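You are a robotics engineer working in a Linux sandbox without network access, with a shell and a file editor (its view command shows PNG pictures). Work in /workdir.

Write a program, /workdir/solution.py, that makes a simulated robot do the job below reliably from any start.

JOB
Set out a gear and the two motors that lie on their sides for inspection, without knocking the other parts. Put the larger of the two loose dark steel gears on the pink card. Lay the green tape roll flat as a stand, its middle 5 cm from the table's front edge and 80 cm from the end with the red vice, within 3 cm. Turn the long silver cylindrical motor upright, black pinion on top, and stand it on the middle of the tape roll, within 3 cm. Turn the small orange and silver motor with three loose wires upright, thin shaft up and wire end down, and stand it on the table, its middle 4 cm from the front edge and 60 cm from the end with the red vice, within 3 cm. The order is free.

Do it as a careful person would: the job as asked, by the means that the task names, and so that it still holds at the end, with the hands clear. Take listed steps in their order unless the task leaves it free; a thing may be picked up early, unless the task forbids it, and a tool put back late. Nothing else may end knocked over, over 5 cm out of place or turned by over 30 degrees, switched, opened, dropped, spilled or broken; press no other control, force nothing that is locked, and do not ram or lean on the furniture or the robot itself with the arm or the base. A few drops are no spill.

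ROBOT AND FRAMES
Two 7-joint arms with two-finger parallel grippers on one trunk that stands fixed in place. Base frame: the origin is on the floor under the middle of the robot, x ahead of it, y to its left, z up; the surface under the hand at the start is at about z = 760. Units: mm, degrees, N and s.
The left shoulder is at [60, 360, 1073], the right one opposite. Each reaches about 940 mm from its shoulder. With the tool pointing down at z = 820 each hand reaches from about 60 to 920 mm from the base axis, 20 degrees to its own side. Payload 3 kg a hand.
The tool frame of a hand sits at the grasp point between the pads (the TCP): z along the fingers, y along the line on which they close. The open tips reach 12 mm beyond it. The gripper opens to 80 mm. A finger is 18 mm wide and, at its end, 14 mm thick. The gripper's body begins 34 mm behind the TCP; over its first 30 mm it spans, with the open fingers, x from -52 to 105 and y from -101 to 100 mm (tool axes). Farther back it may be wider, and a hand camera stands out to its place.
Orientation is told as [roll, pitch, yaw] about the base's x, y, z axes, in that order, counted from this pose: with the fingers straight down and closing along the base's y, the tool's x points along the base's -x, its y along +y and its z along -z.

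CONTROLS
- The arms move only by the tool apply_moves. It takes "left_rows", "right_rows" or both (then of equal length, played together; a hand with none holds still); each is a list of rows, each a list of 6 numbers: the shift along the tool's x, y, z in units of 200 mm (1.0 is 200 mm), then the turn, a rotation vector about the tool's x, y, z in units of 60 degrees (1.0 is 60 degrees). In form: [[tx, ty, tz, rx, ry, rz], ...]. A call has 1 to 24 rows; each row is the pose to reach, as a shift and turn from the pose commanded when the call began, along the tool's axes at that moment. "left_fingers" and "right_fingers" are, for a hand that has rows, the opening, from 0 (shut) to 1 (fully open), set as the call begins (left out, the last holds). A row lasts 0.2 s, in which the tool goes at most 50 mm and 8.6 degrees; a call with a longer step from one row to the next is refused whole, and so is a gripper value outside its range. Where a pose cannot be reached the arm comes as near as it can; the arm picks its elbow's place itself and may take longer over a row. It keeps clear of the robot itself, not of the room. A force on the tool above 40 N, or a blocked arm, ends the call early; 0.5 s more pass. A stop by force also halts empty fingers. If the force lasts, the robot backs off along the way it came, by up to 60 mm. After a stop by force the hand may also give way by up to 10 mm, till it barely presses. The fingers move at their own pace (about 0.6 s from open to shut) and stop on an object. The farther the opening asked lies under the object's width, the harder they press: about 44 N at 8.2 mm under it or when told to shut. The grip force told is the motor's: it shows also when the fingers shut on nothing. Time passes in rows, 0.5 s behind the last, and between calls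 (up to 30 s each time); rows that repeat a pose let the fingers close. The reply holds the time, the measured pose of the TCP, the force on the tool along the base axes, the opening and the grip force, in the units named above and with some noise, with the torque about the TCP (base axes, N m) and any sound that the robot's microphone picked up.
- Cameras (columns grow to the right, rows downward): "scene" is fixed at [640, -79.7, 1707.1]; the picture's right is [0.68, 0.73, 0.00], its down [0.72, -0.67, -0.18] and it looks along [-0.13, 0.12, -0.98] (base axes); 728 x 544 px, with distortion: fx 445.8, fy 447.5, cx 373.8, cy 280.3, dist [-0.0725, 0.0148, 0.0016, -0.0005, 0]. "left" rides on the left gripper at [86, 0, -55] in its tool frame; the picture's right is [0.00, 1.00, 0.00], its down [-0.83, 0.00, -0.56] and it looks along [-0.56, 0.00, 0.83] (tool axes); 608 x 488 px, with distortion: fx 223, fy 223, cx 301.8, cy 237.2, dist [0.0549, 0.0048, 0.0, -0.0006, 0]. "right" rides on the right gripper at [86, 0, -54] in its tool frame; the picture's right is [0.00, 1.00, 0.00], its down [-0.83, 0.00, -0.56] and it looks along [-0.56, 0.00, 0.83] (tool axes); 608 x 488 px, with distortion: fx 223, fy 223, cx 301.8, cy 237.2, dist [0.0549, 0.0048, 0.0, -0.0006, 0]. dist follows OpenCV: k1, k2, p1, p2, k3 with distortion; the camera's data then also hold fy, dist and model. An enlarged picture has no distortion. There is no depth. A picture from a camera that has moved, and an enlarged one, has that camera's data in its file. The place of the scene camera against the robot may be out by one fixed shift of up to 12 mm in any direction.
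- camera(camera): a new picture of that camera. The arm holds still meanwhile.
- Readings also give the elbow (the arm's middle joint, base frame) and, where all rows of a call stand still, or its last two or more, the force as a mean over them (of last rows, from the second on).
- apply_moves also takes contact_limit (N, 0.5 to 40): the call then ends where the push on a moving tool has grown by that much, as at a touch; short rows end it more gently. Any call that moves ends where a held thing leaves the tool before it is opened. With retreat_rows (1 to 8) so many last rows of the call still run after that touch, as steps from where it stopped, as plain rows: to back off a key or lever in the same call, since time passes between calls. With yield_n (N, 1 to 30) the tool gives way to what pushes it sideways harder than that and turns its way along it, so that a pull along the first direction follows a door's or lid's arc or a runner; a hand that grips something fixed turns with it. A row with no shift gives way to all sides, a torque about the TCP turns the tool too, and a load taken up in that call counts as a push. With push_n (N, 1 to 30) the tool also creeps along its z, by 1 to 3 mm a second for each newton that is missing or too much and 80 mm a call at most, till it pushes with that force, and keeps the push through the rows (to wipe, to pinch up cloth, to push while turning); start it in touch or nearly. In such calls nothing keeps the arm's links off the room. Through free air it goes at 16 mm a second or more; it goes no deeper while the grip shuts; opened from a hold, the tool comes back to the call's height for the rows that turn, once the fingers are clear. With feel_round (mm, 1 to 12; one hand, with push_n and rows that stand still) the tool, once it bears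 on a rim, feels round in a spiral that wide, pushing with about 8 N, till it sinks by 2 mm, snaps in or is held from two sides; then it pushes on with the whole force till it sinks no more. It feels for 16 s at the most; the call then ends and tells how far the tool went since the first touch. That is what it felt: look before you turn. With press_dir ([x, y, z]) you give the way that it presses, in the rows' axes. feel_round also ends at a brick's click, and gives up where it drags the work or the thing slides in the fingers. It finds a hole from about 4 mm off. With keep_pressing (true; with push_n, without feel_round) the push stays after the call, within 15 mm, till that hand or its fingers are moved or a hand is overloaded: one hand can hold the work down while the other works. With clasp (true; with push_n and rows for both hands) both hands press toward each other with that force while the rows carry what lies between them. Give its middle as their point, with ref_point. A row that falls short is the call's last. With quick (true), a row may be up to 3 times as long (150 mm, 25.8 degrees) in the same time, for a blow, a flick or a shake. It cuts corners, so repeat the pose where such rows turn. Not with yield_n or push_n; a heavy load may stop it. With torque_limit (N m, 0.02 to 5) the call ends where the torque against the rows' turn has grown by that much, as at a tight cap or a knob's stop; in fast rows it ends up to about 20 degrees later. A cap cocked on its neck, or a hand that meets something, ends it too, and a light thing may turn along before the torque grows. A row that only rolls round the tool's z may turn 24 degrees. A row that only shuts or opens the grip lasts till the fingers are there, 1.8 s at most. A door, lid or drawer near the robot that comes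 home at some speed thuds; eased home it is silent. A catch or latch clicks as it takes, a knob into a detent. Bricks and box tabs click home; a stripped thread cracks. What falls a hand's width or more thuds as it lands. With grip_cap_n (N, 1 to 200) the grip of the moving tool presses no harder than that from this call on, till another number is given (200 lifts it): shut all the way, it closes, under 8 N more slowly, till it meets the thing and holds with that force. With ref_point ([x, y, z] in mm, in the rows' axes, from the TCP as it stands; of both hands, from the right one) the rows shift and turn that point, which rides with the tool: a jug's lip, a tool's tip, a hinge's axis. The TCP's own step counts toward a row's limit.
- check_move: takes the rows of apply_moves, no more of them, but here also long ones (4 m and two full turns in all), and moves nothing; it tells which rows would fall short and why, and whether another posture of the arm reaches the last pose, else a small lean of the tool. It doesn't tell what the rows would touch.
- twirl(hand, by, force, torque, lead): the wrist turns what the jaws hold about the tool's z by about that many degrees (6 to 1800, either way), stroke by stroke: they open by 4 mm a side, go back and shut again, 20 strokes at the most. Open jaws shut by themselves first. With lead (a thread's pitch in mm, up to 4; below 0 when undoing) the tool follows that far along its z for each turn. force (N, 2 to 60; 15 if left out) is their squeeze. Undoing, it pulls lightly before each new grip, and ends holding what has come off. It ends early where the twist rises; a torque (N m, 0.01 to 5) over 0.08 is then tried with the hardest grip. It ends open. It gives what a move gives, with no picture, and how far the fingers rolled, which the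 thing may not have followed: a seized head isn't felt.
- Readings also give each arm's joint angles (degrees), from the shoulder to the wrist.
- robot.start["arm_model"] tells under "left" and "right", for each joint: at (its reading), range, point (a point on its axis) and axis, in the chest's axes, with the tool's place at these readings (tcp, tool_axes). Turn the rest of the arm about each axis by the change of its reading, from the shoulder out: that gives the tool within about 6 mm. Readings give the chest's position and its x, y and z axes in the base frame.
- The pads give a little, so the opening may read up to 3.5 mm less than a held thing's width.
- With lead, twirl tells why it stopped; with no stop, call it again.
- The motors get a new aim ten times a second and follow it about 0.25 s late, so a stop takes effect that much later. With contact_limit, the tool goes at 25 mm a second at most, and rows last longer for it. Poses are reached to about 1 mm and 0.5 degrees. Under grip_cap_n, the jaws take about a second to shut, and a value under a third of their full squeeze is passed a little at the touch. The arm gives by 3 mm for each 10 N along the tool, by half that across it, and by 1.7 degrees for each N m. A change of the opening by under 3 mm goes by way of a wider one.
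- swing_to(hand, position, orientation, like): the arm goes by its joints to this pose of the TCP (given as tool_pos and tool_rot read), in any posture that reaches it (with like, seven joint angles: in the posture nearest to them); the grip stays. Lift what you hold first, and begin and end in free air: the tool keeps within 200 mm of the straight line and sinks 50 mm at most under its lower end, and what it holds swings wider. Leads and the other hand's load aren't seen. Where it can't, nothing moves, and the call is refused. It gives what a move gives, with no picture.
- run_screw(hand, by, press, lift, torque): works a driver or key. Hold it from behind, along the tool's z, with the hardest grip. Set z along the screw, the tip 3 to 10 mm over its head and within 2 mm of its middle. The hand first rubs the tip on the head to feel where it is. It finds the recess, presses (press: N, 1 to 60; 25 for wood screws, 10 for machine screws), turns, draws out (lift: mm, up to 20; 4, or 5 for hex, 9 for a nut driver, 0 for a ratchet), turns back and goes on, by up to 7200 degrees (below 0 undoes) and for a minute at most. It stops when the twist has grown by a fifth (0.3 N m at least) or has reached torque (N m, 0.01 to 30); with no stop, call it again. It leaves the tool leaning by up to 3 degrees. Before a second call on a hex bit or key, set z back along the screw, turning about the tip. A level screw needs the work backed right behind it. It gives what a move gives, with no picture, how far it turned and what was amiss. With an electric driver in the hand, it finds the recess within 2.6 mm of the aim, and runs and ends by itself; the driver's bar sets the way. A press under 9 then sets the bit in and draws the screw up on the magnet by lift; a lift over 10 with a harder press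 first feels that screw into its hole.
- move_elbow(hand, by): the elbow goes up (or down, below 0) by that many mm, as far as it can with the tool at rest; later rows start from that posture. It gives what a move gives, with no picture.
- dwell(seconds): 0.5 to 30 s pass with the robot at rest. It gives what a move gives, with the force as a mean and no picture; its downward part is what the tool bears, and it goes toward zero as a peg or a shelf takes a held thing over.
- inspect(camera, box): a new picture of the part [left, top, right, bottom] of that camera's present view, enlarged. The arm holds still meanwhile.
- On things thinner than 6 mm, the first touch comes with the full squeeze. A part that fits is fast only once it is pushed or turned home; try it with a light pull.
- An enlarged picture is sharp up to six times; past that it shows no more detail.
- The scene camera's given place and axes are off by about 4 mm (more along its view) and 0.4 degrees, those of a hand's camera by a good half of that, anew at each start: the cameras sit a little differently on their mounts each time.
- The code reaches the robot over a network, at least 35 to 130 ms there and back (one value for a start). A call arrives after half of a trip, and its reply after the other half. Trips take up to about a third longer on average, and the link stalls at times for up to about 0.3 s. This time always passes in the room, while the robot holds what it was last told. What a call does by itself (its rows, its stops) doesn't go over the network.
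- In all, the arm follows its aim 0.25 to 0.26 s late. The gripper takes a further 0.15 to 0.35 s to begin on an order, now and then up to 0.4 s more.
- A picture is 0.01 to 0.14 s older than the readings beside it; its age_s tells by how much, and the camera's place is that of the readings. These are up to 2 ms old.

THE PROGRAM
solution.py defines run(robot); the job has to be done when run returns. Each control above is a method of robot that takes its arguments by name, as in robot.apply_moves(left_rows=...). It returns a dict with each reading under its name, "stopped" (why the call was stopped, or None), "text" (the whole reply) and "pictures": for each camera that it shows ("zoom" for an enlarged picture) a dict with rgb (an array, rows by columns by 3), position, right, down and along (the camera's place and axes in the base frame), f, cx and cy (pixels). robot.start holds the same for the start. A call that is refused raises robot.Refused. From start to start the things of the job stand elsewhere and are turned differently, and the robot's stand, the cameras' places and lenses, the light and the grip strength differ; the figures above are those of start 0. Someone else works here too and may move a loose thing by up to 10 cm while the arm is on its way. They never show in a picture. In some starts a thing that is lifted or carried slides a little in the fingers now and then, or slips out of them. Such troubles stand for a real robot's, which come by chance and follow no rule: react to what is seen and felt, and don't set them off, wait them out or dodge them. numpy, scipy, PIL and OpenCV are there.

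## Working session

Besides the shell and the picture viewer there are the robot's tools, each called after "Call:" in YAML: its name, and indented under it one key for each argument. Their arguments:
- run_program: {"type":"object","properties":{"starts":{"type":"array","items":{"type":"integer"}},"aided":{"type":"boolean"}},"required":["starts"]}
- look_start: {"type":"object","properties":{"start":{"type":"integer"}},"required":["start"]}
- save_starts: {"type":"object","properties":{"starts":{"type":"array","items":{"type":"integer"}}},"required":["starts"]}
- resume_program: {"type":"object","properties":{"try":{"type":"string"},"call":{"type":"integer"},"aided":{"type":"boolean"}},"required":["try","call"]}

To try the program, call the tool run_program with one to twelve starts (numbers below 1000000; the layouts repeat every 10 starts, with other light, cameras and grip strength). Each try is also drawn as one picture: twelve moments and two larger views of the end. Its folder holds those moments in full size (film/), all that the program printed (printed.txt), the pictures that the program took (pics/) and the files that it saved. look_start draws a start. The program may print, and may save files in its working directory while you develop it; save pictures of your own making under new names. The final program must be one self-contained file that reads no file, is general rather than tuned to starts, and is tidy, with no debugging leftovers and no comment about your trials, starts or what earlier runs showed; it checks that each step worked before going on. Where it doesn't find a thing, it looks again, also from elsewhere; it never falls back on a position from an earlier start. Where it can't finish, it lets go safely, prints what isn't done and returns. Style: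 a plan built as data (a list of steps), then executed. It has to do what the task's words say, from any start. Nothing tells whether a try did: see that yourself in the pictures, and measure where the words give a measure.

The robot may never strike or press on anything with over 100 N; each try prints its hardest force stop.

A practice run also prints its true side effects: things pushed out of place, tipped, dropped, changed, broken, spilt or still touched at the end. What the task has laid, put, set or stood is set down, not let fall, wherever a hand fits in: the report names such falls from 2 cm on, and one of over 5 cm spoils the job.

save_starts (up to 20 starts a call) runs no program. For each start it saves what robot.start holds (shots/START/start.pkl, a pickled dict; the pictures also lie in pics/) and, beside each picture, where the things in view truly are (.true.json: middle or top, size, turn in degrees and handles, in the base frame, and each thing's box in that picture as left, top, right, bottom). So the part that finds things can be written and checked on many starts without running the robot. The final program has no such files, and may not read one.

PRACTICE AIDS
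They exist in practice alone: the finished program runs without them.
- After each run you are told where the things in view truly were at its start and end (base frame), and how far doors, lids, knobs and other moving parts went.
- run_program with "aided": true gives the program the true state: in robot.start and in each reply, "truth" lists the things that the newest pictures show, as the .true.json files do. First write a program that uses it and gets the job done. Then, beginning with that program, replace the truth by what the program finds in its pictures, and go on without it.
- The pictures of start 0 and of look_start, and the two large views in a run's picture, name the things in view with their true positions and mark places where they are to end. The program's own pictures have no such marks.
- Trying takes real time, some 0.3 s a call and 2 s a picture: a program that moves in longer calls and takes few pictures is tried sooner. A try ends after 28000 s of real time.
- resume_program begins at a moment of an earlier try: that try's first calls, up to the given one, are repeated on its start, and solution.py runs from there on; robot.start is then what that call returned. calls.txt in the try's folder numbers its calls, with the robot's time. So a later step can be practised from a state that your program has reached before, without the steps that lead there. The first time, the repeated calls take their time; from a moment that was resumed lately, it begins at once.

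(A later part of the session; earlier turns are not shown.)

Call:
run_program:
  starts: [60,61,62,63,64,65,66,67,68,69]

```text
start 60: the program ran to its end; ended at 477 s after 362 calls; force stops 0; side effects: none; picture: runs/015_start60/film.png
truly, at the start (base frame, mm): large spur gear middle [751.0, 267.0, 768.0], turned -169.0 degrees; index card middle [770.0, 70.0, 760.0], turned -90.0 degrees; insulating tape middle [659.0, -13.0, 769.0], turned -86.0 degrees; table front strip top [630.0, -250.0, 760.0], turned -90.0 degrees; brushed motor middle [824.0, -131.0, 779.0], turned 91.0 degrees; brushless motor middle [855.0, -68.0, 775.0], turned 177.0 degrees; vice screw bar middle [425.0, 540.0, 806.0], turned to 0.0 degrees (shut 0.0, open 200.0); vice jaw middle [500.0, 540.0, 830.0], slid to 0.0 (shut 0.0, open 80.0); five-way motor plug middle [812.0, -266.0, 764.0], turned -13.0 degrees; hollow-ended pulley middle [838.0, -251.0, 790.0], turned to 0.0 degrees (shut 0.0, open 360.0); phase wire middle [817.0, -70.0, 767.0]; phase wire middle [817.0, -65.0, 766.0]; phase wire middle [817.0, -60.0, 765.0]; motor lead middle [817.0, -294.0, 766.0]; ferrite-lead round stepper motor middle [840.0, -251.0, 770.0], turned -91.0 degrees; pinion middle [860.0, -130.0, 779.0], turned to -0.0 degrees (shut 0.0, open 360.0)
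truly, at the end (base frame, mm): large spur gear middle [771.0, 69.0, 768.0], turned 123.0 degrees; index card middle [770.0, 70.0, 760.0], turned -90.0 degrees; insulating tape middle [558.0, -171.0, 769.0], turned -96.0 degrees; table front strip top [630.0, -250.0, 760.0], turned -90.0 degrees; brushed motor middle [559.0, -168.0, 804.0], turned 45.0 degrees; brushless motor middle [550.0, 27.0, 764.0], turned 123.0 degrees; vice jaw middle [500.0, 540.0, 830.0], slid to 0.0 (shut 0.0, open 80.0); vice screw bar middle [425.0, 540.0, 806.0], turned to 0.0 degrees (shut 0.0, open 200.0); pinion middle [559.0, -168.0, 841.0], turned to 0.0 degrees (shut 0.0, open 360.0); pinion middle [843.0, -329.0, 790.0], turned to -0.0 degrees (shut 0.0, open 360.0); brass-pinion round stepper motor middle [842.0, -328.0, 771.0], turned -146.0 degrees; motor lead middle [817.0, -294.0, 766.0]; five-way motor plug middle [812.0, -266.0, 764.0], turned -13.0 degrees; pinion middle [892.0, -341.0, 784.0], turned to -0.0 degrees (shut 0.0, open 360.0); hollow-ended pulley middle [838.0, -251.0, 790.0], turned to 0.0 degrees (shut 0.0, open 360.0); end-stop block middle [904.0, -396.0, 773.0], turned -90.0 degrees
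truly, parts that move: vice screw bar turns from 0 (shut) to 200 (open) degrees: 0 at the start, 0 to 0 on the way, 0 at the end; vice jaw slides from 0 (shut) to 80 (open) mm: 0 at the start, 0 to 0 on the way, 0 at the end; hollow-ended pulley turns from 0 (shut) to 360 (open) degrees: 0 at the start, 0 to 0 on the way, 0 at the end; pinion turns from 0 (shut) to 360 (open) degrees: -0 at the start, -0 to -0 on the way, 0 at the end; pinion turns from 0 (shut) to 360 (open) degrees: -0 at the start, -0 to -0 on the way, -0 at the end; pinion turns from 0 (shut) to 360 (open) degrees: -0 at the start, -0 to -0 on the way, -0 at the end; tester power key slides from 0 (shut) to 2 (open) mm: -0 at the start, -0 to -0 on the way, -0 at the end; motor bell turns from 0 (shut) to 360 (open) degrees: 0.1 at the start, 0.1 to 0.8 on the way, 0.2 at the end
put the large gear on the pink card: the large gear is not seen where it was
All steps are done.

start 61: the program ran to its end; ended at 477 s after 339 calls; force stops 0; side effects: none; picture: runs/015_start61/film.png
truly, at the start (base frame, mm): large spur gear middle [600.0, 176.0, 768.0], turned -127.0 degrees; index card middle [772.0, 59.0, 760.0], turned 100.0 degrees; insulating tape middle [664.0, -253.0, 769.0], turned -85.0 degrees; table front strip top [630.0, -250.0, 760.0], turned -90.0 degrees; brushed motor middle [824.0, -131.0, 779.0], turned 91.0 degrees; brushless motor middle [855.0, -68.0, 775.0], turned 177.0 degrees; five-way motor plug middle [812.0, -266.0, 764.0], turned -13.0 degrees; vice jaw middle [500.0, 540.0, 830.0], slid to 0.0 (shut 0.0, open 80.0); rubber stamp middle [820.0, 180.0, 794.0], turned -90.0 degrees; hollow-ended pulley middle [838.0, -251.0, 790.0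], turned to 0.0 degrees (shut 0.0, open 360.0); motor lead middle [817.0, -294.0, 766.0]; ferrite-lead round stepper motor middle [840.0, -251.0, 770.0], turned -91.0 degrees; phase wire middle [817.0, -70.0, 767.0]; phase wire middle [817.0, -65.0, 766.0]; phase wire middle [817.0, -60.0, 765.0]; pinion middle [843.0, -329.0, 790.0], turned to -0.0 degrees (shut 0.0, open 360.0)
truly, at the end (base frame, mm): large spur gear middle [773.0, 58.0, 768.0], turned -105.0 degrees; index card middle [772.0, 59.0, 760.0], turned 100.0 degrees; insulating tape middle [558.0, -171.0, 769.0], turned -100.0 degrees; table front strip top [630.0, -250.0, 760.0], turned -90.0 degrees; brushed motor middle [558.0, -172.0, 804.0], turned 111.0 degrees; brushless motor middle [547.0, 30.0, 764.0], turned 123.0 degrees; vice jaw middle [500.0, 540.0, 830.0], slid to 0.0 (shut 0.0, open 80.0); vice screw bar middle [425.0, 540.0, 806.0], turned to 0.0 degrees (shut 0.0, open 200.0); pinion middle [558.0, -172.0, 841.0], turned to -0.0 degrees (shut 0.0, open 360.0); pinion middle [843.0, -329.0, 790.0], turned to -0.0 degrees (shut 0.0, open 360.0); brass-pinion round stepper motor middle [842.0, -327.0, 771.0], turned -146.0 degrees; motor lead middle [817.0, -294.0, 766.0]; five-way motor plug middle [812.0, -266.0, 764.0], turned -13.0 degrees; pinion middle [892.0, -341.0, 784.0], turned to -0.0 degrees (shut 0.0, open 360.0); hollow-ended pulley middle [838.0, -251.0, 790.0], turned to 0.0 degrees (shut 0.0, open 360.0); end-stop block middle [904.0, -396.0, 773.0], turned -90.0 degrees
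truly, parts that move: vice jaw slides from 0 (shut) to 80 (open) mm: 0 at the start, 0 to 0 on the way, 0 at the end; hollow-ended pulley turns from 0 (shut) to 360 (open) degrees: 0 at the start, 0 to 0 on the way, 0 at the end; pinion turns from 0 (shut) to 360 (open) degrees: -0 at the start, -0 to -0 on the way, -0 at the end; pinion turns from 0 (shut) to 360 (open) degrees: -0 at the start, -0 to -0 on the way, -0 at the end; vice screw bar turns from 0 (shut) to 200 (open) degrees: 0 at the start, 0 to 0 on the way, 0 at the end; tester power key slides from 0 (shut) to 2 (open) mm: -0 at the start, -0 to -0 on the way, -0 at the end; pinion turns from 0 (shut) to 360 (open) degrees: -0 at the start, -0 to -0 on the way, -0 at the end; motor bell turns from 0 (shut) to 360 (open) degrees: 0.1 at the start, 0.1 to 1.9 on the way, 1 at the end
put the large gear on the pink card: the large gear is not seen where it was
All steps are done.

start 62: the program ran to its end; ended at 456 s after 346 calls; force stops 0; side effects: none; picture: runs/015_start62/film.png
truly, at the start (base frame, mm): large spur gear middle [557.0, 165.0, 768.0], turned -47.0 degrees; index card middle [778.0, 70.0, 760.0], turned -85.0 degrees; insulating tape middle [666.0, -231.0, 769.0], turned -173.0 degrees; table front strip top [630.0, -200.0, 760.0], turned -90.0 degrees; brushed motor middle [824.0, -81.0, 779.0], turned 91.0 degrees; brushless motor middle [855.0, -18.0, 775.0], turned 177.0 degrees; rubber stamp middle [820.0, 230.0, 794.0], turned -90.0 degrees; motor lead middle [817.0, -244.0, 766.0]; five-way motor plug middle [812.0, -216.0, 764.0], turned -13.0 degrees; hollow-ended pulley middle [838.0, -201.0, 790.0], turned to 0.0 degrees (shut 0.0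, open 360.0); pinion middle [843.0, -279.0, 790.0], turned to -0.0 degrees (shut 0.0, open 360.0); brass-pinion round stepper motor middle [842.0, -278.0, 771.0], turned -146.0 degrees; ferrite-lead round stepper motor middle [840.0, -201.0, 770.0], turned -91.0 degrees; phase wire middle [817.0, -10.0, 765.0]; phase wire middle [817.0, -15.0, 766.0]; phase wire middle [817.0, -20.0, 767.0]
truly, at the end (base frame, mm): large spur gear middle [778.0, 69.0, 768.0], turned -56.0 degrees; index card middle [778.0, 70.0, 760.0], turned -85.0 degrees; insulating tape middle [557.0, -121.0, 769.0], turned -168.0 degrees; table front strip top [630.0, -200.0, 760.0], turned -90.0 degrees; brushed motor middle [558.0, -123.0, 804.0], turned 62.0 degrees; brushless motor middle [547.0, 78.0, 764.0], turned 108.0 degrees; vice jaw middle [500.0, 590.0, 830.0], slid to 0.0 (shut 0.0, open 80.0); vice screw bar middle [425.0, 590.0, 806.0], turned to 0.0 degrees (shut 0.0, open 200.0); tester speed dial middle [845.0, -710.0, 821.0], turned to 0.0 degrees (shut 0.0, open 120.0); pinion middle [843.0, -279.0, 790.0], turned to -0.0 degrees (shut 0.0, open 360.0); pinion middle [558.0, -123.0, 841.0], turned to 0.0 degrees (shut 0.0, open 360.0); brass-pinion round stepper motor middle [842.0, -278.0, 771.0], turned -146.0 degrees; rubber stamp middle [820.0, 230.0, 794.0], turned -90.0 degrees
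truly, parts that move: hollow-ended pulley turns from 0 (shut) to 360 (open) degrees: 0 at the start, 0 to 0 on the way, 0 at the end; pinion turns from 0 (shut) to 360 (open) degrees: -0 at the start, -0 to -0 on the way, 0 at the end; motor bell turns from 0 (shut) to 360 (open) degrees: 0.1 at the start, 0.1 to 9.8 on the way, 9.4 at the end; tester power key slides from 0 (shut) to 2 (open) mm: -0 at the start, -0 to -0 on the way, -0 at the end; parts scale tare button slides from 0 (shut) to 2 (open) mm: -0 at the start, -0 to -0 on the way, -0 at the end; tester run key slides from 0 (shut) to 2 (open) mm: -0 at the start, -0 to -0 on the way, -0 at the end; tester speed dial turns from 0 (shut) to 120 (open) degrees: 0 at the start, 0 to 0 on the way, 0 at the end; large flanged pulley turns from 0 (shut) to 360 (open) degrees: 0 at the start, 0 to 0 on the way, 0 at the end
All steps are done.

start 63: the program ran to its end; ended at 496 s after 369 calls; force stops 0; side effects: none; picture: runs/015_start63/film.png
truly, at the start (base frame, mm): large spur gear middle [524.0, 31.0, 768.0], turned -143.0 degrees; index card middle [728.0, 92.0, 760.0], turned -110.0 degrees; insulating tape middle [637.0, -245.0, 769.0], turned 6.0 degrees; table front strip top [580.0, -200.0, 760.0], turned -90.0 degrees; brushed motor middle [774.0, -81.0, 779.0], turned 91.0 degrees; brushless motor middle [805.0, -18.0, 775.0], turned 177.0 degrees; rubber stamp middle [770.0, 230.0, 794.0], turned -90.0 degrees; phase wire middle [767.0, -10.0, 765.0]; phase wire middle [767.0, -15.0, 766.0]; phase wire middle [767.0, -20.0, 767.0]; motor bell middle [806.0, 0.0, 774.0], turned to 0.1 degrees (shut 0.0, open 360.0); motor lead middle [767.0, -244.0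, 766.0]; five-way motor plug middle [762.0, -216.0, 764.0], turned -13.0 degrees; pinion middle [793.0, -279.0, 790.0], turned to -0.0 degrees (shut 0.0, open 360.0); hollow-ended pulley middle [788.0, -201.0, 790.0], turned to 0.0 degrees (shut 0.0, open 360.0); brass-pinion round stepper motor middle [792.0, -278.0, 771.0], turned -146.0 degrees
truly, at the end (base frame, mm): large spur gear middle [730.0, 93.0, 768.0], turned -160.0 degrees; index card middle [728.0, 92.0, 760.0], turned -110.0 degrees; insulating tape middle [506.0, -124.0, 769.0], turned 8.0 degrees; table front strip top [580.0, -200.0, 760.0], turned -90.0 degrees; brushed motor middle [505.0, -123.0, 804.0], turned 72.0 degrees; brushless motor middle [502.0, 74.0, 764.0], turned 129.0 degrees; vice jaw middle [450.0, 590.0, 830.0], slid to 0.0 (shut 0.0, open 80.0); vice screw bar middle [375.0, 590.0, 806.0], turned to 0.0 degrees (shut 0.0, open 200.0); tester run key middle [764.0, -731.0, 814.0], slid to -0.0 (shut 0.0, open 2.0); pinion middle [793.0, -279.0, 790.0], turned to -0.0 degrees (shut 0.0, open 360.0); brass-pinion round stepper motor middle [792.0, -278.0, 771.0], turned -146.0 degrees; end-stop block middle [854.0, -346.0, 773.0], turned -90.0 degrees; tester ohm key middle [764.0, -762.0, 814.0], slid to -0.0 (shut 0.0, open 2.0); rubber stamp middle [770.0, 230.0, 794.0], turned -90.0 degrees; pinion middle [842.0, -291.0, 784.0], turned to -0.0 degrees (shut 0.0, open 360.0); motor lead middle [767.0, -244.0, 766.0]
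truly, parts that move: motor bell turns from 0 (shut) to 360 (open) degrees: 0.1 at the start, -6.7 to 0.9 on the way, -6.7 at the end; pinion turns from 0 (shut) to 360 (open) degrees: -0 at the start, -0 to -0 on the way, -0 at the end; hollow-ended pulley turns from 0 (shut) to 360 (open) degrees: 0 at the start, 0 to 0 on the way, 0 at the end; tester power key slides from 0 (shut) to 2 (open) mm: -0 at the start, -0 to -0 on the way, -0 at the end; tester speed dial turns from 0 (shut) to 120 (open) degrees: 0 at the start, 0 to 0 on the way, 0 at the end; tester run key slides from 0 (shut) to 2 (open) mm: -0 at the start, -0 to -0 on the way, -0 at the end; vice jaw slides from 0 (shut) to 80 (open) mm: 0 at the start, 0 to 0 on the way, 0 at the end; parts scale tare button slides from 0 (shut) to 2 (open) mm: -0 at the start, -0 to -0 on the way, -0 at the end
put the large gear on the pink card: the large gear is not seen where it was
stand the small motor on the table: stopped in row 3 (left hand): the held thing left the tool; the commanded pose is now the measured one
All steps are done.

start 64: the program ran to its end; ended at 426 s after 317 calls; force stops 0; side effects: none; picture: runs/015_start64/film.png
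truly, at the start (base frame, mm): large spur gear middle [522.0, 368.0, 768.0], turned 137.0 degrees; index card middle [670.0, 120.0, 760.0], turned -90.0 degrees; insulating tape middle [505.0, -301.0, 769.0], turned 98.0 degrees; table front strip top [530.0, -200.0, 760.0], turned -90.0 degrees; brushed motor middle [724.0, -81.0, 779.0], turned 91.0 degrees; brushless motor middle [755.0, -18.0, 775.0], turned 177.0 degrees; rubber stamp middle [720.0, 230.0, 794.0], turned -90.0 degrees; five-way motor plug middle [712.0, -216.0, 764.0], turned -13.0 degrees; motor lead middle [717.0, -244.0, 766.0]; hollow-ended pulley middle [738.0, -201.0, 790.0], turned to 0.0 degrees (shut 0.0, open 360.0); pinion middle [743.0, -279.0, 790.0], turned to -0.0 degrees (shut 0.0, open 360.0); ferrite-lead round stepper motor middle [740.0, -201.0, 770.0], turned -91.0 degrees; brass-pinion round stepper motor middle [742.0, -278.0, 771.0], turned -146.0 degrees; motor lead middle [771.0, -195.0, 771.0]; pinion middle [792.0, -291.0, 784.0], turned to -0.0 degrees (shut 0.0, open 360.0); end-stop lead middle [797.0, -287.0, 782.0]
truly, at the end (base frame, mm): large spur gear middle [671.0, 121.0, 768.0], turned 132.0 degrees; index card middle [670.0, 120.0, 760.0], turned -90.0 degrees; insulating tape middle [457.0, -123.0, 769.0], turned 109.0 degrees; table front strip top [530.0, -200.0, 760.0], turned -90.0 degrees; brushed motor middle [458.0, -123.0, 804.0], turned -57.0 degrees; brushless motor middle [449.0, 77.0, 764.0], turned 121.0 degrees; vice jaw middle [400.0, 590.0, 830.0], slid to 0.0 (shut 0.0, open 80.0); tester power key middle [714.0, -700.0, 814.0], slid to -0.0 (shut 0.0, open 2.0); tester speed dial middle [745.0, -710.0, 821.0], turned to 0.0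 degrees (shut 0.0, open 120.0); pinion middle [743.0, -279.0, 790.0], turned to -0.0 degrees (shut 0.0, open 360.0); tester run key middle [714.0, -731.0, 814.0], slid to -0.0 (shut 0.0, open 2.0); end-stop block middle [804.0, -346.0, 773.0], turned -90.0 degrees; brass-pinion round stepper motor middle [742.0, -278.0, 771.0], turned -146.0 degrees; pinion middle [792.0, -291.0, 784.0], turned to -0.0 degrees (shut 0.0, open 360.0); parts scale tare button middle [834.0, 345.0, 779.0], slid to -0.0 (shut 0.0, open 2.0); vice screw bar middle [325.0, 590.0, 806.0], turned to 0.0 degrees (shut 0.0, open 200.0)
truly, parts that move: hollow-ended pulley turns from 0 (shut) to 360 (open) degrees: 0 at the start, 0 to 0 on the way, 0 at the end; pinion turns from 0 (shut) to 360 (open) degrees: -0 at the start, -0 to -0 on the way, -0 at the end; pinion turns from 0 (shut) to 360 (open) degrees: -0 at the start, -0 to -0 on the way, -0 at the end; tester power key slides from 0 (shut) to 2 (open) mm: -0 at the start, -0 to -0 on the way, -0 at the end; tester speed dial turns from 0 (shut) to 120 (open) degrees: 0 at the start, 0 to 0 on the way, 0 at the end; tester run key slides from 0 (shut) to 2 (open) mm: -0 at the start, -0 to -0 on the way, -0 at the end; tester direction knob turns from 0 (shut) to 60 (open) degrees: 0 at the start, 0 to 0 on the way, 0 at the end; motor bell turns from 0 (shut) to 360 (open) degrees: 0.1 at the start, -0.3 to 1.6 on the way, -0.3 at the end
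take the long motor out from among the other parts: stopped in row 4 (right hand): the held thing left the tool; the commanded pose is now the measured one
All steps are done.

start 65: the program ran to its end; ended at 529 s after 383 calls; force stops 0; side effects: none; picture: runs/015_start65/film.png
truly, at the start (base frame, mm): large spur gear middle [458.0, 147.0, 768.0], turned -171.0 degrees; index card middle [681.0, 100.0, 760.0], turned 79.0 degrees; insulating tape middle [438.0, -253.0, 769.0], turned 114.0 degrees; table front strip top [530.0, -200.0, 760.0], turned -90.0 degrees; brushed motor middle [724.0, -81.0, 779.0], turned 91.0 degrees; brushless motor middle [755.0, -18.0, 775.0], turned 177.0 degrees; rubber stamp middle [720.0, 230.0, 794.0], turned -90.0 degrees; phase wire middle [717.0, -10.0, 765.0]; phase wire middle [717.0, -15.0, 766.0]; phase wire middle [717.0, -20.0, 767.0]; motor bell middle [756.0, 0.0, 774.0], turned to 0.1 degrees (shut 0.0, open 360.0); parts scale tare button middle [834.0, 345.0, 779.0], slid to -0.0 (shut 0.0, open 2.0); motor lead middle [778.0, -23.0, 764.0]; six-pin plug middle [768.0, -39.0, 764.0], turned -29.0 degrees; large flanged pulley middle [824.0, -19.0, 814.0], turned to 0.0 degrees (shut 0.0, open 360.0); motor lead middle [717.0, -244.0, 766.0]
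truly, at the end (base frame, mm): large spur gear middle [681.0, 100.0, 768.0], turned 154.0 degrees; index card middle [681.0, 100.0, 760.0], turned 79.0 degrees; insulating tape middle [457.0, -121.0, 769.0], turned 81.0 degrees; table front strip top [530.0, -200.0, 760.0], turned -90.0 degrees; brushed motor middle [461.0, -120.0, 804.0], turned 49.0 degrees; brushless motor middle [449.0, 76.0, 764.0], turned 126.0 degrees; vice jaw middle [400.0, 590.0, 830.0], slid to 0.0 (shut 0.0, open 80.0); tester power key middle [714.0, -700.0, 814.0], slid to -0.0 (shut 0.0, open 2.0); tester speed dial middle [745.0, -710.0, 821.0], turned to 0.0 degrees (shut 0.0, open 120.0); pinion middle [743.0, -279.0, 790.0], turned to -0.0 degrees (shut 0.0, open 360.0); tester run key middle [714.0, -731.0, 814.0], slid to -0.0 (shut 0.0, open 2.0); end-stop block middle [804.0, -346.0, 773.0], turned -90.0 degrees; brass-pinion round stepper motor middle [742.0, -277.0, 771.0], turned -146.0 degrees; pinion middle [792.0, -291.0, 784.0], turned to -0.0 degrees (shut 0.0, open 360.0); parts scale tare button middle [834.0, 345.0, 779.0], slid to -0.0 (shut 0.0, open 2.0); tester ohm key middle [714.0, -762.0, 814.0], slid to -0.0 (shut 0.0, open 2.0)
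truly, parts that move: motor bell turns from 0 (shut) to 360 (open) degrees: 0.1 at the start, 0.1 to 1.2 on the way, 0.4 at the end; parts scale tare button slides from 0 (shut) to 2 (open) mm: -0 at the start, -0 to -0 on the way, -0 at the end; large flanged pulley turns from 0 (shut) to 360 (open) degrees: 0 at the start, 0 to 0 on the way, 0 at the end; tester power key slides from 0 (shut) to 2 (open) mm: -0 at the start, -0 to -0 on the way, -0 at the end; tester speed dial turns from 0 (shut) to 120 (open) degrees: 0 at the start, 0 to 0 on the way, 0 at the end; pinion turns from 0 (shut) to 360 (open) degrees: -0 at the start, -0 to -0 on the way, -0 at the end; tester run key slides from 0 (shut) to 2 (open) mm: -0 at the start, -0 to -0 on the way, -0 at the end; pinion turns from 0 (shut) to 360 (open) degrees: -0 at the start, -0 to -0 on the way, -0 at the end
lay the tape roll as a stand: the load slipped in the fingers
lay the tape roll as a stand: the load slipped in the fingers
All steps are done.

start 66: the program ran to its end; ended at 449 s after 327 calls; force stops 0; side effects: none; picture: runs/015_start66/film.png
truly, at the start (base frame, mm): large spur gear middle [513.0, 137.0, 768.0], turned 73.0 degrees; index card middle [670.0, 170.0, 760.0], turned -90.0 degrees; insulating tape middle [499.0, -16.0, 769.0], turned 144.0 degrees; table front strip top [530.0, -150.0, 760.0], turned -90.0 degrees; brushed motor middle [724.0, -31.0, 779.0], turned 91.0 degrees; brushless motor middle [755.0, 32.0, 775.0], turned 177.0 degrees; hollow-ended pulley middle [738.0, -151.0, 790.0], turned to 0.0 degrees (shut 0.0, open 360.0); pinion middle [743.0, -229.0, 790.0], turned to -0.0 degrees (shut 0.0, open 360.0); motor lead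 middle [717.0, -194.0, 766.0]; five-way motor plug middle [712.0, -166.0, 764.0], turned -13.0 degrees; ferrite-lead round stepper motor middle [740.0, -151.0, 770.0], turned -91.0 degrees; brass-pinion round stepper motor middle [742.0, -227.0, 771.0], turned -146.0 degrees; pinion middle [803.0, -168.0, 787.0], turned to -0.0 degrees (shut 0.0, open 360.0); motor lead middle [771.0, -145.0, 771.0]; pinion middle [792.0, -241.0, 784.0], turned to -0.0 degrees (shut 0.0, open 360.0); end-stop lead middle [797.0, -237.0, 782.0]
truly, at the end (base frame, mm): large spur gear middle [669.0, 170.0, 768.0], turned 48.0 degrees; index card middle [670.0, 170.0, 760.0], turned -90.0 degrees; insulating tape middle [457.0, -74.0, 769.0], turned 139.0 degrees; table front strip top [530.0, -150.0, 760.0], turned -90.0 degrees; brushed motor middle [456.0, -77.0, 804.0], turned 51.0 degrees; brushless motor middle [450.0, 118.0, 764.0], turned 133.0 degrees; tester power key middle [714.0, -650.0, 814.0], slid to -0.0 (shut 0.0, open 2.0); tester speed dial middle [745.0, -660.0, 821.0], turned to 0.0 degrees (shut 0.0, open 120.0); tester run key middle [714.0, -681.0, 814.0], slid to -0.0 (shut 0.0, open 2.0); vice jaw middle [400.0, 640.0, 830.0], slid to 0.0 (shut 0.0, open 80.0); tester ohm key middle [714.0, -712.0, 814.0], slid to -0.0 (shut 0.0, open 2.0); tester direction knob middle [745.0, -708.0, 821.0], turned to 0.0 degrees (shut 0.0, open 60.0); rubber stamp middle [720.0, 280.0, 794.0], turned -90.0 degrees; stepper tester middle [750.0, -630.0, 786.0], turned -90.0 degrees; parts scale tare button middle [834.0, 395.0, 779.0], slid to -0.0 (shut 0.0, open 2.0); pinion middle [743.0, -229.0, 790.0], turned to -0.0 degrees (shut 0.0, open 360.0)
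truly, parts that move: hollow-ended pulley turns from 0 (shut) to 360 (open) degrees: 0 at the start, 0 to 0 on the way, 0 at the end; pinion turns from 0 (shut) to 360 (open) degrees: -0 at the start, -0 to -0 on the way, -0 at the end; pinion turns from 0 (shut) to 360 (open) degrees: -0 at the start, -0 to -0 on the way, -0 at the end; pinion turns from 0 (shut) to 360 (open) degrees: -0 at the start, -0 to -0 on the way, -0 at the end; parts scale tare button slides from 0 (shut) to 2 (open) mm: -0 at the start, -0 to -0 on the way, -0 at the end; motor bell turns from 0 (shut) to 360 (open) degrees: 0.1 at the start, -1.3 to 1.6 on the way, -1.3 at the end; pinion turns from 0 (shut) to 360 (open) degrees: -0 at the start, -0 to -0 on the way, -0 at the end; large flanged pulley turns from 0 (shut) to 360 (open) degrees: 0 at the start, 0 to 0 on the way, 0 at the end
All steps are done.

start 67: the program ran to its end; ended at 613 s after 434 calls; force stops 0; side effects: none; picture: runs/015_start67/film.png
truly, at the start (base frame, mm): large spur gear middle [464.0, 53.0, 768.0], turned 90.0 degrees; index card middle [670.0, 70.0, 760.0], turned -90.0 degrees; insulating tape middle [473.0, -269.0, 769.0], turned 29.0 degrees; table front strip top [530.0, -250.0, 760.0], turned -90.0 degrees; brushed motor middle [724.0, -131.0, 779.0], turned 91.0 degrees; brushless motor middle [755.0, -68.0, 775.0], turned 177.0 degrees; rubber stamp middle [720.0, 180.0, 794.0], turned -90.0 degrees; hollow-ended pulley middle [738.0, -251.0, 790.0], turned to 0.0 degrees (shut 0.0, open 360.0); five-way motor plug middle [712.0, -266.0, 764.0], turned -13.0 degrees; motor lead middle [717.0, -294.0, 766.0]; parts scale tare button middle [834.0, 295.0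, 779.0], slid to -0.0 (shut 0.0, open 2.0); pinion middle [743.0, -329.0, 790.0], turned to -0.0 degrees (shut 0.0, open 360.0); ferrite-lead round stepper motor middle [740.0, -251.0, 770.0], turned -91.0 degrees; brass-pinion round stepper motor middle [742.0, -327.0, 771.0], turned -146.0 degrees; motor lead middle [771.0, -245.0, 771.0]; pinion middle [760.0, -130.0, 779.0], turned to -0.0 degrees (shut 0.0, open 360.0)
truly, at the end (base frame, mm): large spur gear middle [671.0, 72.0, 768.0], turned 85.0 degrees; index card middle [670.0, 70.0, 760.0], turned -90.0 degrees; insulating tape middle [457.0, -169.0, 769.0], turned 34.0 degrees; table front strip top [530.0, -250.0, 760.0], turned -90.0 degrees; brushed motor middle [457.0, -171.0, 804.0], turned -84.0 degrees; brushless motor middle [450.0, 31.0, 764.0], turned 124.0 degrees; vice jaw middle [400.0, 540.0, 830.0], slid to 0.0 (shut 0.0, open 80.0); pinion middle [744.0, -330.0, 790.0], turned to 0.0 degrees (shut 0.0, open 360.0); brass-pinion round stepper motor middle [743.0, -328.0, 771.0], turned -144.0 degrees; pinion middle [792.0, -341.0, 784.0], turned to -0.0 degrees (shut 0.0, open 360.0); end-stop block middle [804.0, -396.0, 773.0], turned -90.0 degrees; motor lead middle [717.0, -295.0, 766.0]; end-stop lead middle [797.0, -337.0, 782.0]; black-faced round stepper motor middle [791.0, -338.0, 768.0], turned -160.0 degrees; vice screw bar middle [325.0, 540.0, 806.0], turned to 0.0 degrees (shut 0.0, open 200.0); hollow-ended pulley middle [738.0, -251.0, 790.0], turned to 0.0 degrees (shut 0.0, open 360.0)
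truly, parts that move: hollow-ended pulley turns from 0 (shut) to 360 (open) degrees: 0 at the start, 0 to 0 on the way, 0 at the end; parts scale tare button slides from 0 (shut) to 2 (open) mm: -0 at the start, -0 to -0 on the way, -0 at the end; pinion turns from 0 (shut) to 360 (open) degrees: -0 at the start, -0 to -0 on the way, -0 at the end; pinion turns from 0 (shut) to 360 (open) degrees: -0 at the start, -0 to -0 on the way, -0 at the end; motor bell turns from 0 (shut) to 360 (open) degrees: 0.1 at the start, 0.1 to 18.4 on the way, 18.4 at the end; pinion turns from 0 (shut) to 360 (open) degrees: -0 at the start, -0 to -0 on the way, -0 at the end; vice jaw slides from 0 (shut) to 80 (open) mm: 0 at the start, 0 to 0 on the way, 0 at the end; vice screw bar turns from 0 (shut) to 200 (open) degrees: 0 at the start, 0 to 0 on the way, 0 at the end
stand the small motor on the table: the load slipped in the fingers
stand the long motor on the tape roll: the load slipped in the fingers
All steps are done.

start 68: the program ran to its end; ended at 454 s after 321 calls; force stops 0; side effects: none; picture: runs/015_start68/film.png
truly, at the start (base frame, mm): large spur gear middle [562.0, 354.0, 768.0], turned -171.0 degrees; index card middle [730.0, 39.0, 760.0], turned 70.0 degrees; insulating tape middle [611.0, -278.0, 769.0], turned -154.0 degrees; table front strip top [580.0, -250.0, 760.0], turned -90.0 degrees; brushed motor middle [774.0, -131.0, 779.0], turned 91.0 degrees; brushless motor middle [805.0, -68.0, 775.0], turned 177.0 degrees; five-way motor plug middle [762.0, -266.0, 764.0], turned -13.0 degrees; rubber stamp middle [770.0, 180.0, 794.0], turned -90.0 degrees; hollow-ended pulley middle [788.0, -251.0, 790.0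], turned to 0.0 degrees (shut 0.0, open 360.0); motor lead middle [767.0, -294.0, 766.0]; ferrite-lead round stepper motor middle [790.0, -251.0, 770.0], turned -91.0 degrees; phase wire middle [767.0, -70.0, 767.0]; phase wire middle [767.0, -65.0, 766.0]; phase wire middle [767.0, -60.0, 765.0]; pinion middle [793.0, -329.0, 790.0], turned to -0.0 degrees (shut 0.0, open 360.0); pinion middle [810.0, -130.0, 779.0], turned to -0.0 degrees (shut 0.0, open 360.0)
truly, at the end (base frame, mm): large spur gear middle [730.0, 38.0, 768.0], turned 94.0 degrees; index card middle [730.0, 39.0, 760.0], turned 70.0 degrees; insulating tape middle [508.0, -173.0, 769.0], turned -149.0 degrees; table front strip top [580.0, -250.0, 760.0], turned -90.0 degrees; brushed motor middle [505.0, -172.0, 804.0], turned 40.0 degrees; brushless motor middle [498.0, 25.0, 764.0], turned 123.0 degrees; vice jaw middle [450.0, 540.0, 830.0], slid to 0.0 (shut 0.0, open 80.0); vice screw bar middle [375.0, 540.0, 806.0], turned to 0.0 degrees (shut 0.0, open 200.0); pinion middle [793.0, -329.0, 790.0], turned to -0.0 degrees (shut 0.0, open 360.0); brass-pinion round stepper motor middle [792.0, -328.0, 771.0], turned -146.0 degrees; motor lead middle [767.0, -294.0, 766.0]; pinion middle [505.0, -172.0, 841.0], turned to 0.0 degrees (shut 0.0, open 360.0); pinion middle [842.0, -341.0, 784.0], turned to -0.0 degrees (shut 0.0, open 360.0); end-stop block middle [854.0, -396.0, 773.0], turned -90.0 degrees; end-stop lead middle [847.0, -337.0, 782.0]; tester power key middle [764.0, -750.0, 814.0], slid to -0.0 (shut 0.0, open 2.0)
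truly, parts that move: hollow-ended pulley turns from 0 (shut) to 360 (open) degrees: 0 at the start, 0 to 0 on the way, 0 at the end; pinion turns from 0 (shut) to 360 (open) degrees: -0 at the start, -0 to -0 on the way, -0 at the end; pinion turns from 0 (shut) to 360 (open) degrees: -0 at the start, -0 to -0 on the way, -0 at the end; pinion turns from 0 (shut) to 360 (open) degrees: -0 at the start, -0 to -0 on the way, -0 at the end; vice jaw slides from 0 (shut) to 80 (open) mm: 0 at the start, 0 to 0 on the way, 0 at the end; tester power key slides from 0 (shut) to 2 (open) mm: -0 at the start, -0 to -0 on the way, -0 at the end; parts scale tare button slides from 0 (shut) to 2 (open) mm: -0 at the start, -0 to -0 on the way, -0 at the end; vice screw bar turns from 0 (shut) to 200 (open) degrees: 0 at the start, 0 to 0 on the way, 0 at the end
All steps are done.

start 69: the program ran to its end; ended at 453 s after 340 calls; force stops 0; side effects: none; picture: runs/015_start69/film.png
truly, at the start (base frame, mm): large spur gear middle [565.0, 91.0, 768.0], turned 41.0 degrees; index card middle [670.0, 170.0, 760.0], turned -90.0 degrees; insulating tape middle [607.0, -75.0, 769.0], turned -69.0 degrees; table front strip top [530.0, -150.0, 760.0], turned -90.0 degrees; brushed motor middle [724.0, -31.0, 779.0], turned 91.0 degrees; brushless motor middle [755.0, 32.0, 775.0], turned 177.0 degrees; pinion middle [743.0, -229.0, 790.0], turned to -0.0 degrees (shut 0.0, open 360.0); motor lead middle [717.0, -194.0, 766.0]; hollow-ended pulley middle [738.0, -151.0, 790.0], turned to 0.0 degrees (shut 0.0, open 360.0); brass-pinion round stepper motor middle [742.0, -227.0, 771.0], turned -146.0 degrees; five-way motor plug middle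 [712.0, -166.0, 764.0], turned -13.0 degrees; ferrite-lead round stepper motor middle [740.0, -151.0, 770.0], turned -91.0 degrees; pinion middle [792.0, -241.0, 784.0], turned to -0.0 degrees (shut 0.0, open 360.0); end-stop lead middle [797.0, -237.0, 782.0]; black-faced round stepper motor middle [791.0, -238.0, 768.0], turned -160.0 degrees; motor lead middle [771.0, -145.0, 771.0]
truly, at the end (base frame, mm): large spur gear middle [670.0, 170.0, 768.0], turned 66.0 degrees; index card middle [670.0, 170.0, 760.0], turned -90.0 degrees; insulating tape middle [457.0, -72.0, 769.0], turned -55.0 degrees; table front strip top [530.0, -150.0, 760.0], turned -90.0 degrees; brushed motor middle [455.0, -72.0, 804.0], turned 59.0 degrees; brushless motor middle [447.0, 127.0, 764.0], turned 133.0 degrees; tester power key middle [714.0, -650.0, 814.0], slid to -0.0 (shut 0.0, open 2.0); tester run key middle [714.0, -681.0, 814.0], slid to -0.0 (shut 0.0, open 2.0); vice jaw middle [400.0, 640.0, 830.0], slid to 0.0 (shut 0.0, open 80.0); tester ohm key middle [714.0, -712.0, 814.0], slid to -0.0 (shut 0.0, open 2.0); tester direction knob middle [745.0, -708.0, 821.0], turned to 0.0 degrees (shut 0.0, open 60.0); rubber stamp middle [720.0, 280.0, 794.0], turned -90.0 degrees; stepper tester middle [750.0, -630.0, 786.0], turned -90.0 degrees; parts scale tare button middle [834.0, 395.0, 779.0], slid to -0.0 (shut 0.0, open 2.0); pinion middle [743.0, -229.0, 790.0], turned to -0.0 degrees (shut 0.0, open 360.0); end-stop block middle [804.0, -296.0, 773.0], turned -90.0 degrees
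truly, parts that move: pinion turns from 0 (shut) to 360 (open) degrees: -0 at the start, -0 to -0 on the way, -0 at the end; hollow-ended pulley turns from 0 (shut) to 360 (open) degrees: 0 at the start, 0 to 0 on the way, 0 at the end; pinion turns from 0 (shut) to 360 (open) degrees: -0 at the start, -0 to -0 on the way, -0 at the end; tester power key slides from 0 (shut) to 2 (open) mm: -0 at the start, -0 to -0 on the way, -0 at the end; tester speed dial turns from 0 (shut) to 120 (open) degrees: 0 at the start, 0 to 0 on the way, 0 at the end; pinion turns from 0 (shut) to 360 (open) degrees: -0 at the start, -0 to -0 on the way, -0 at the end; motor bell turns from 0 (shut) to 360 (open) degrees: 0.1 at the start, 0.1 to 2.4 on the way, 1.7 at the end; large flanged pulley turns from 0 (shut) to 360 (open) degrees: 0 at the start, 0 to 0 on the way, 0 at the end
lay the tape roll as a stand: the tape roll is not seen where it was
All steps are done.
```

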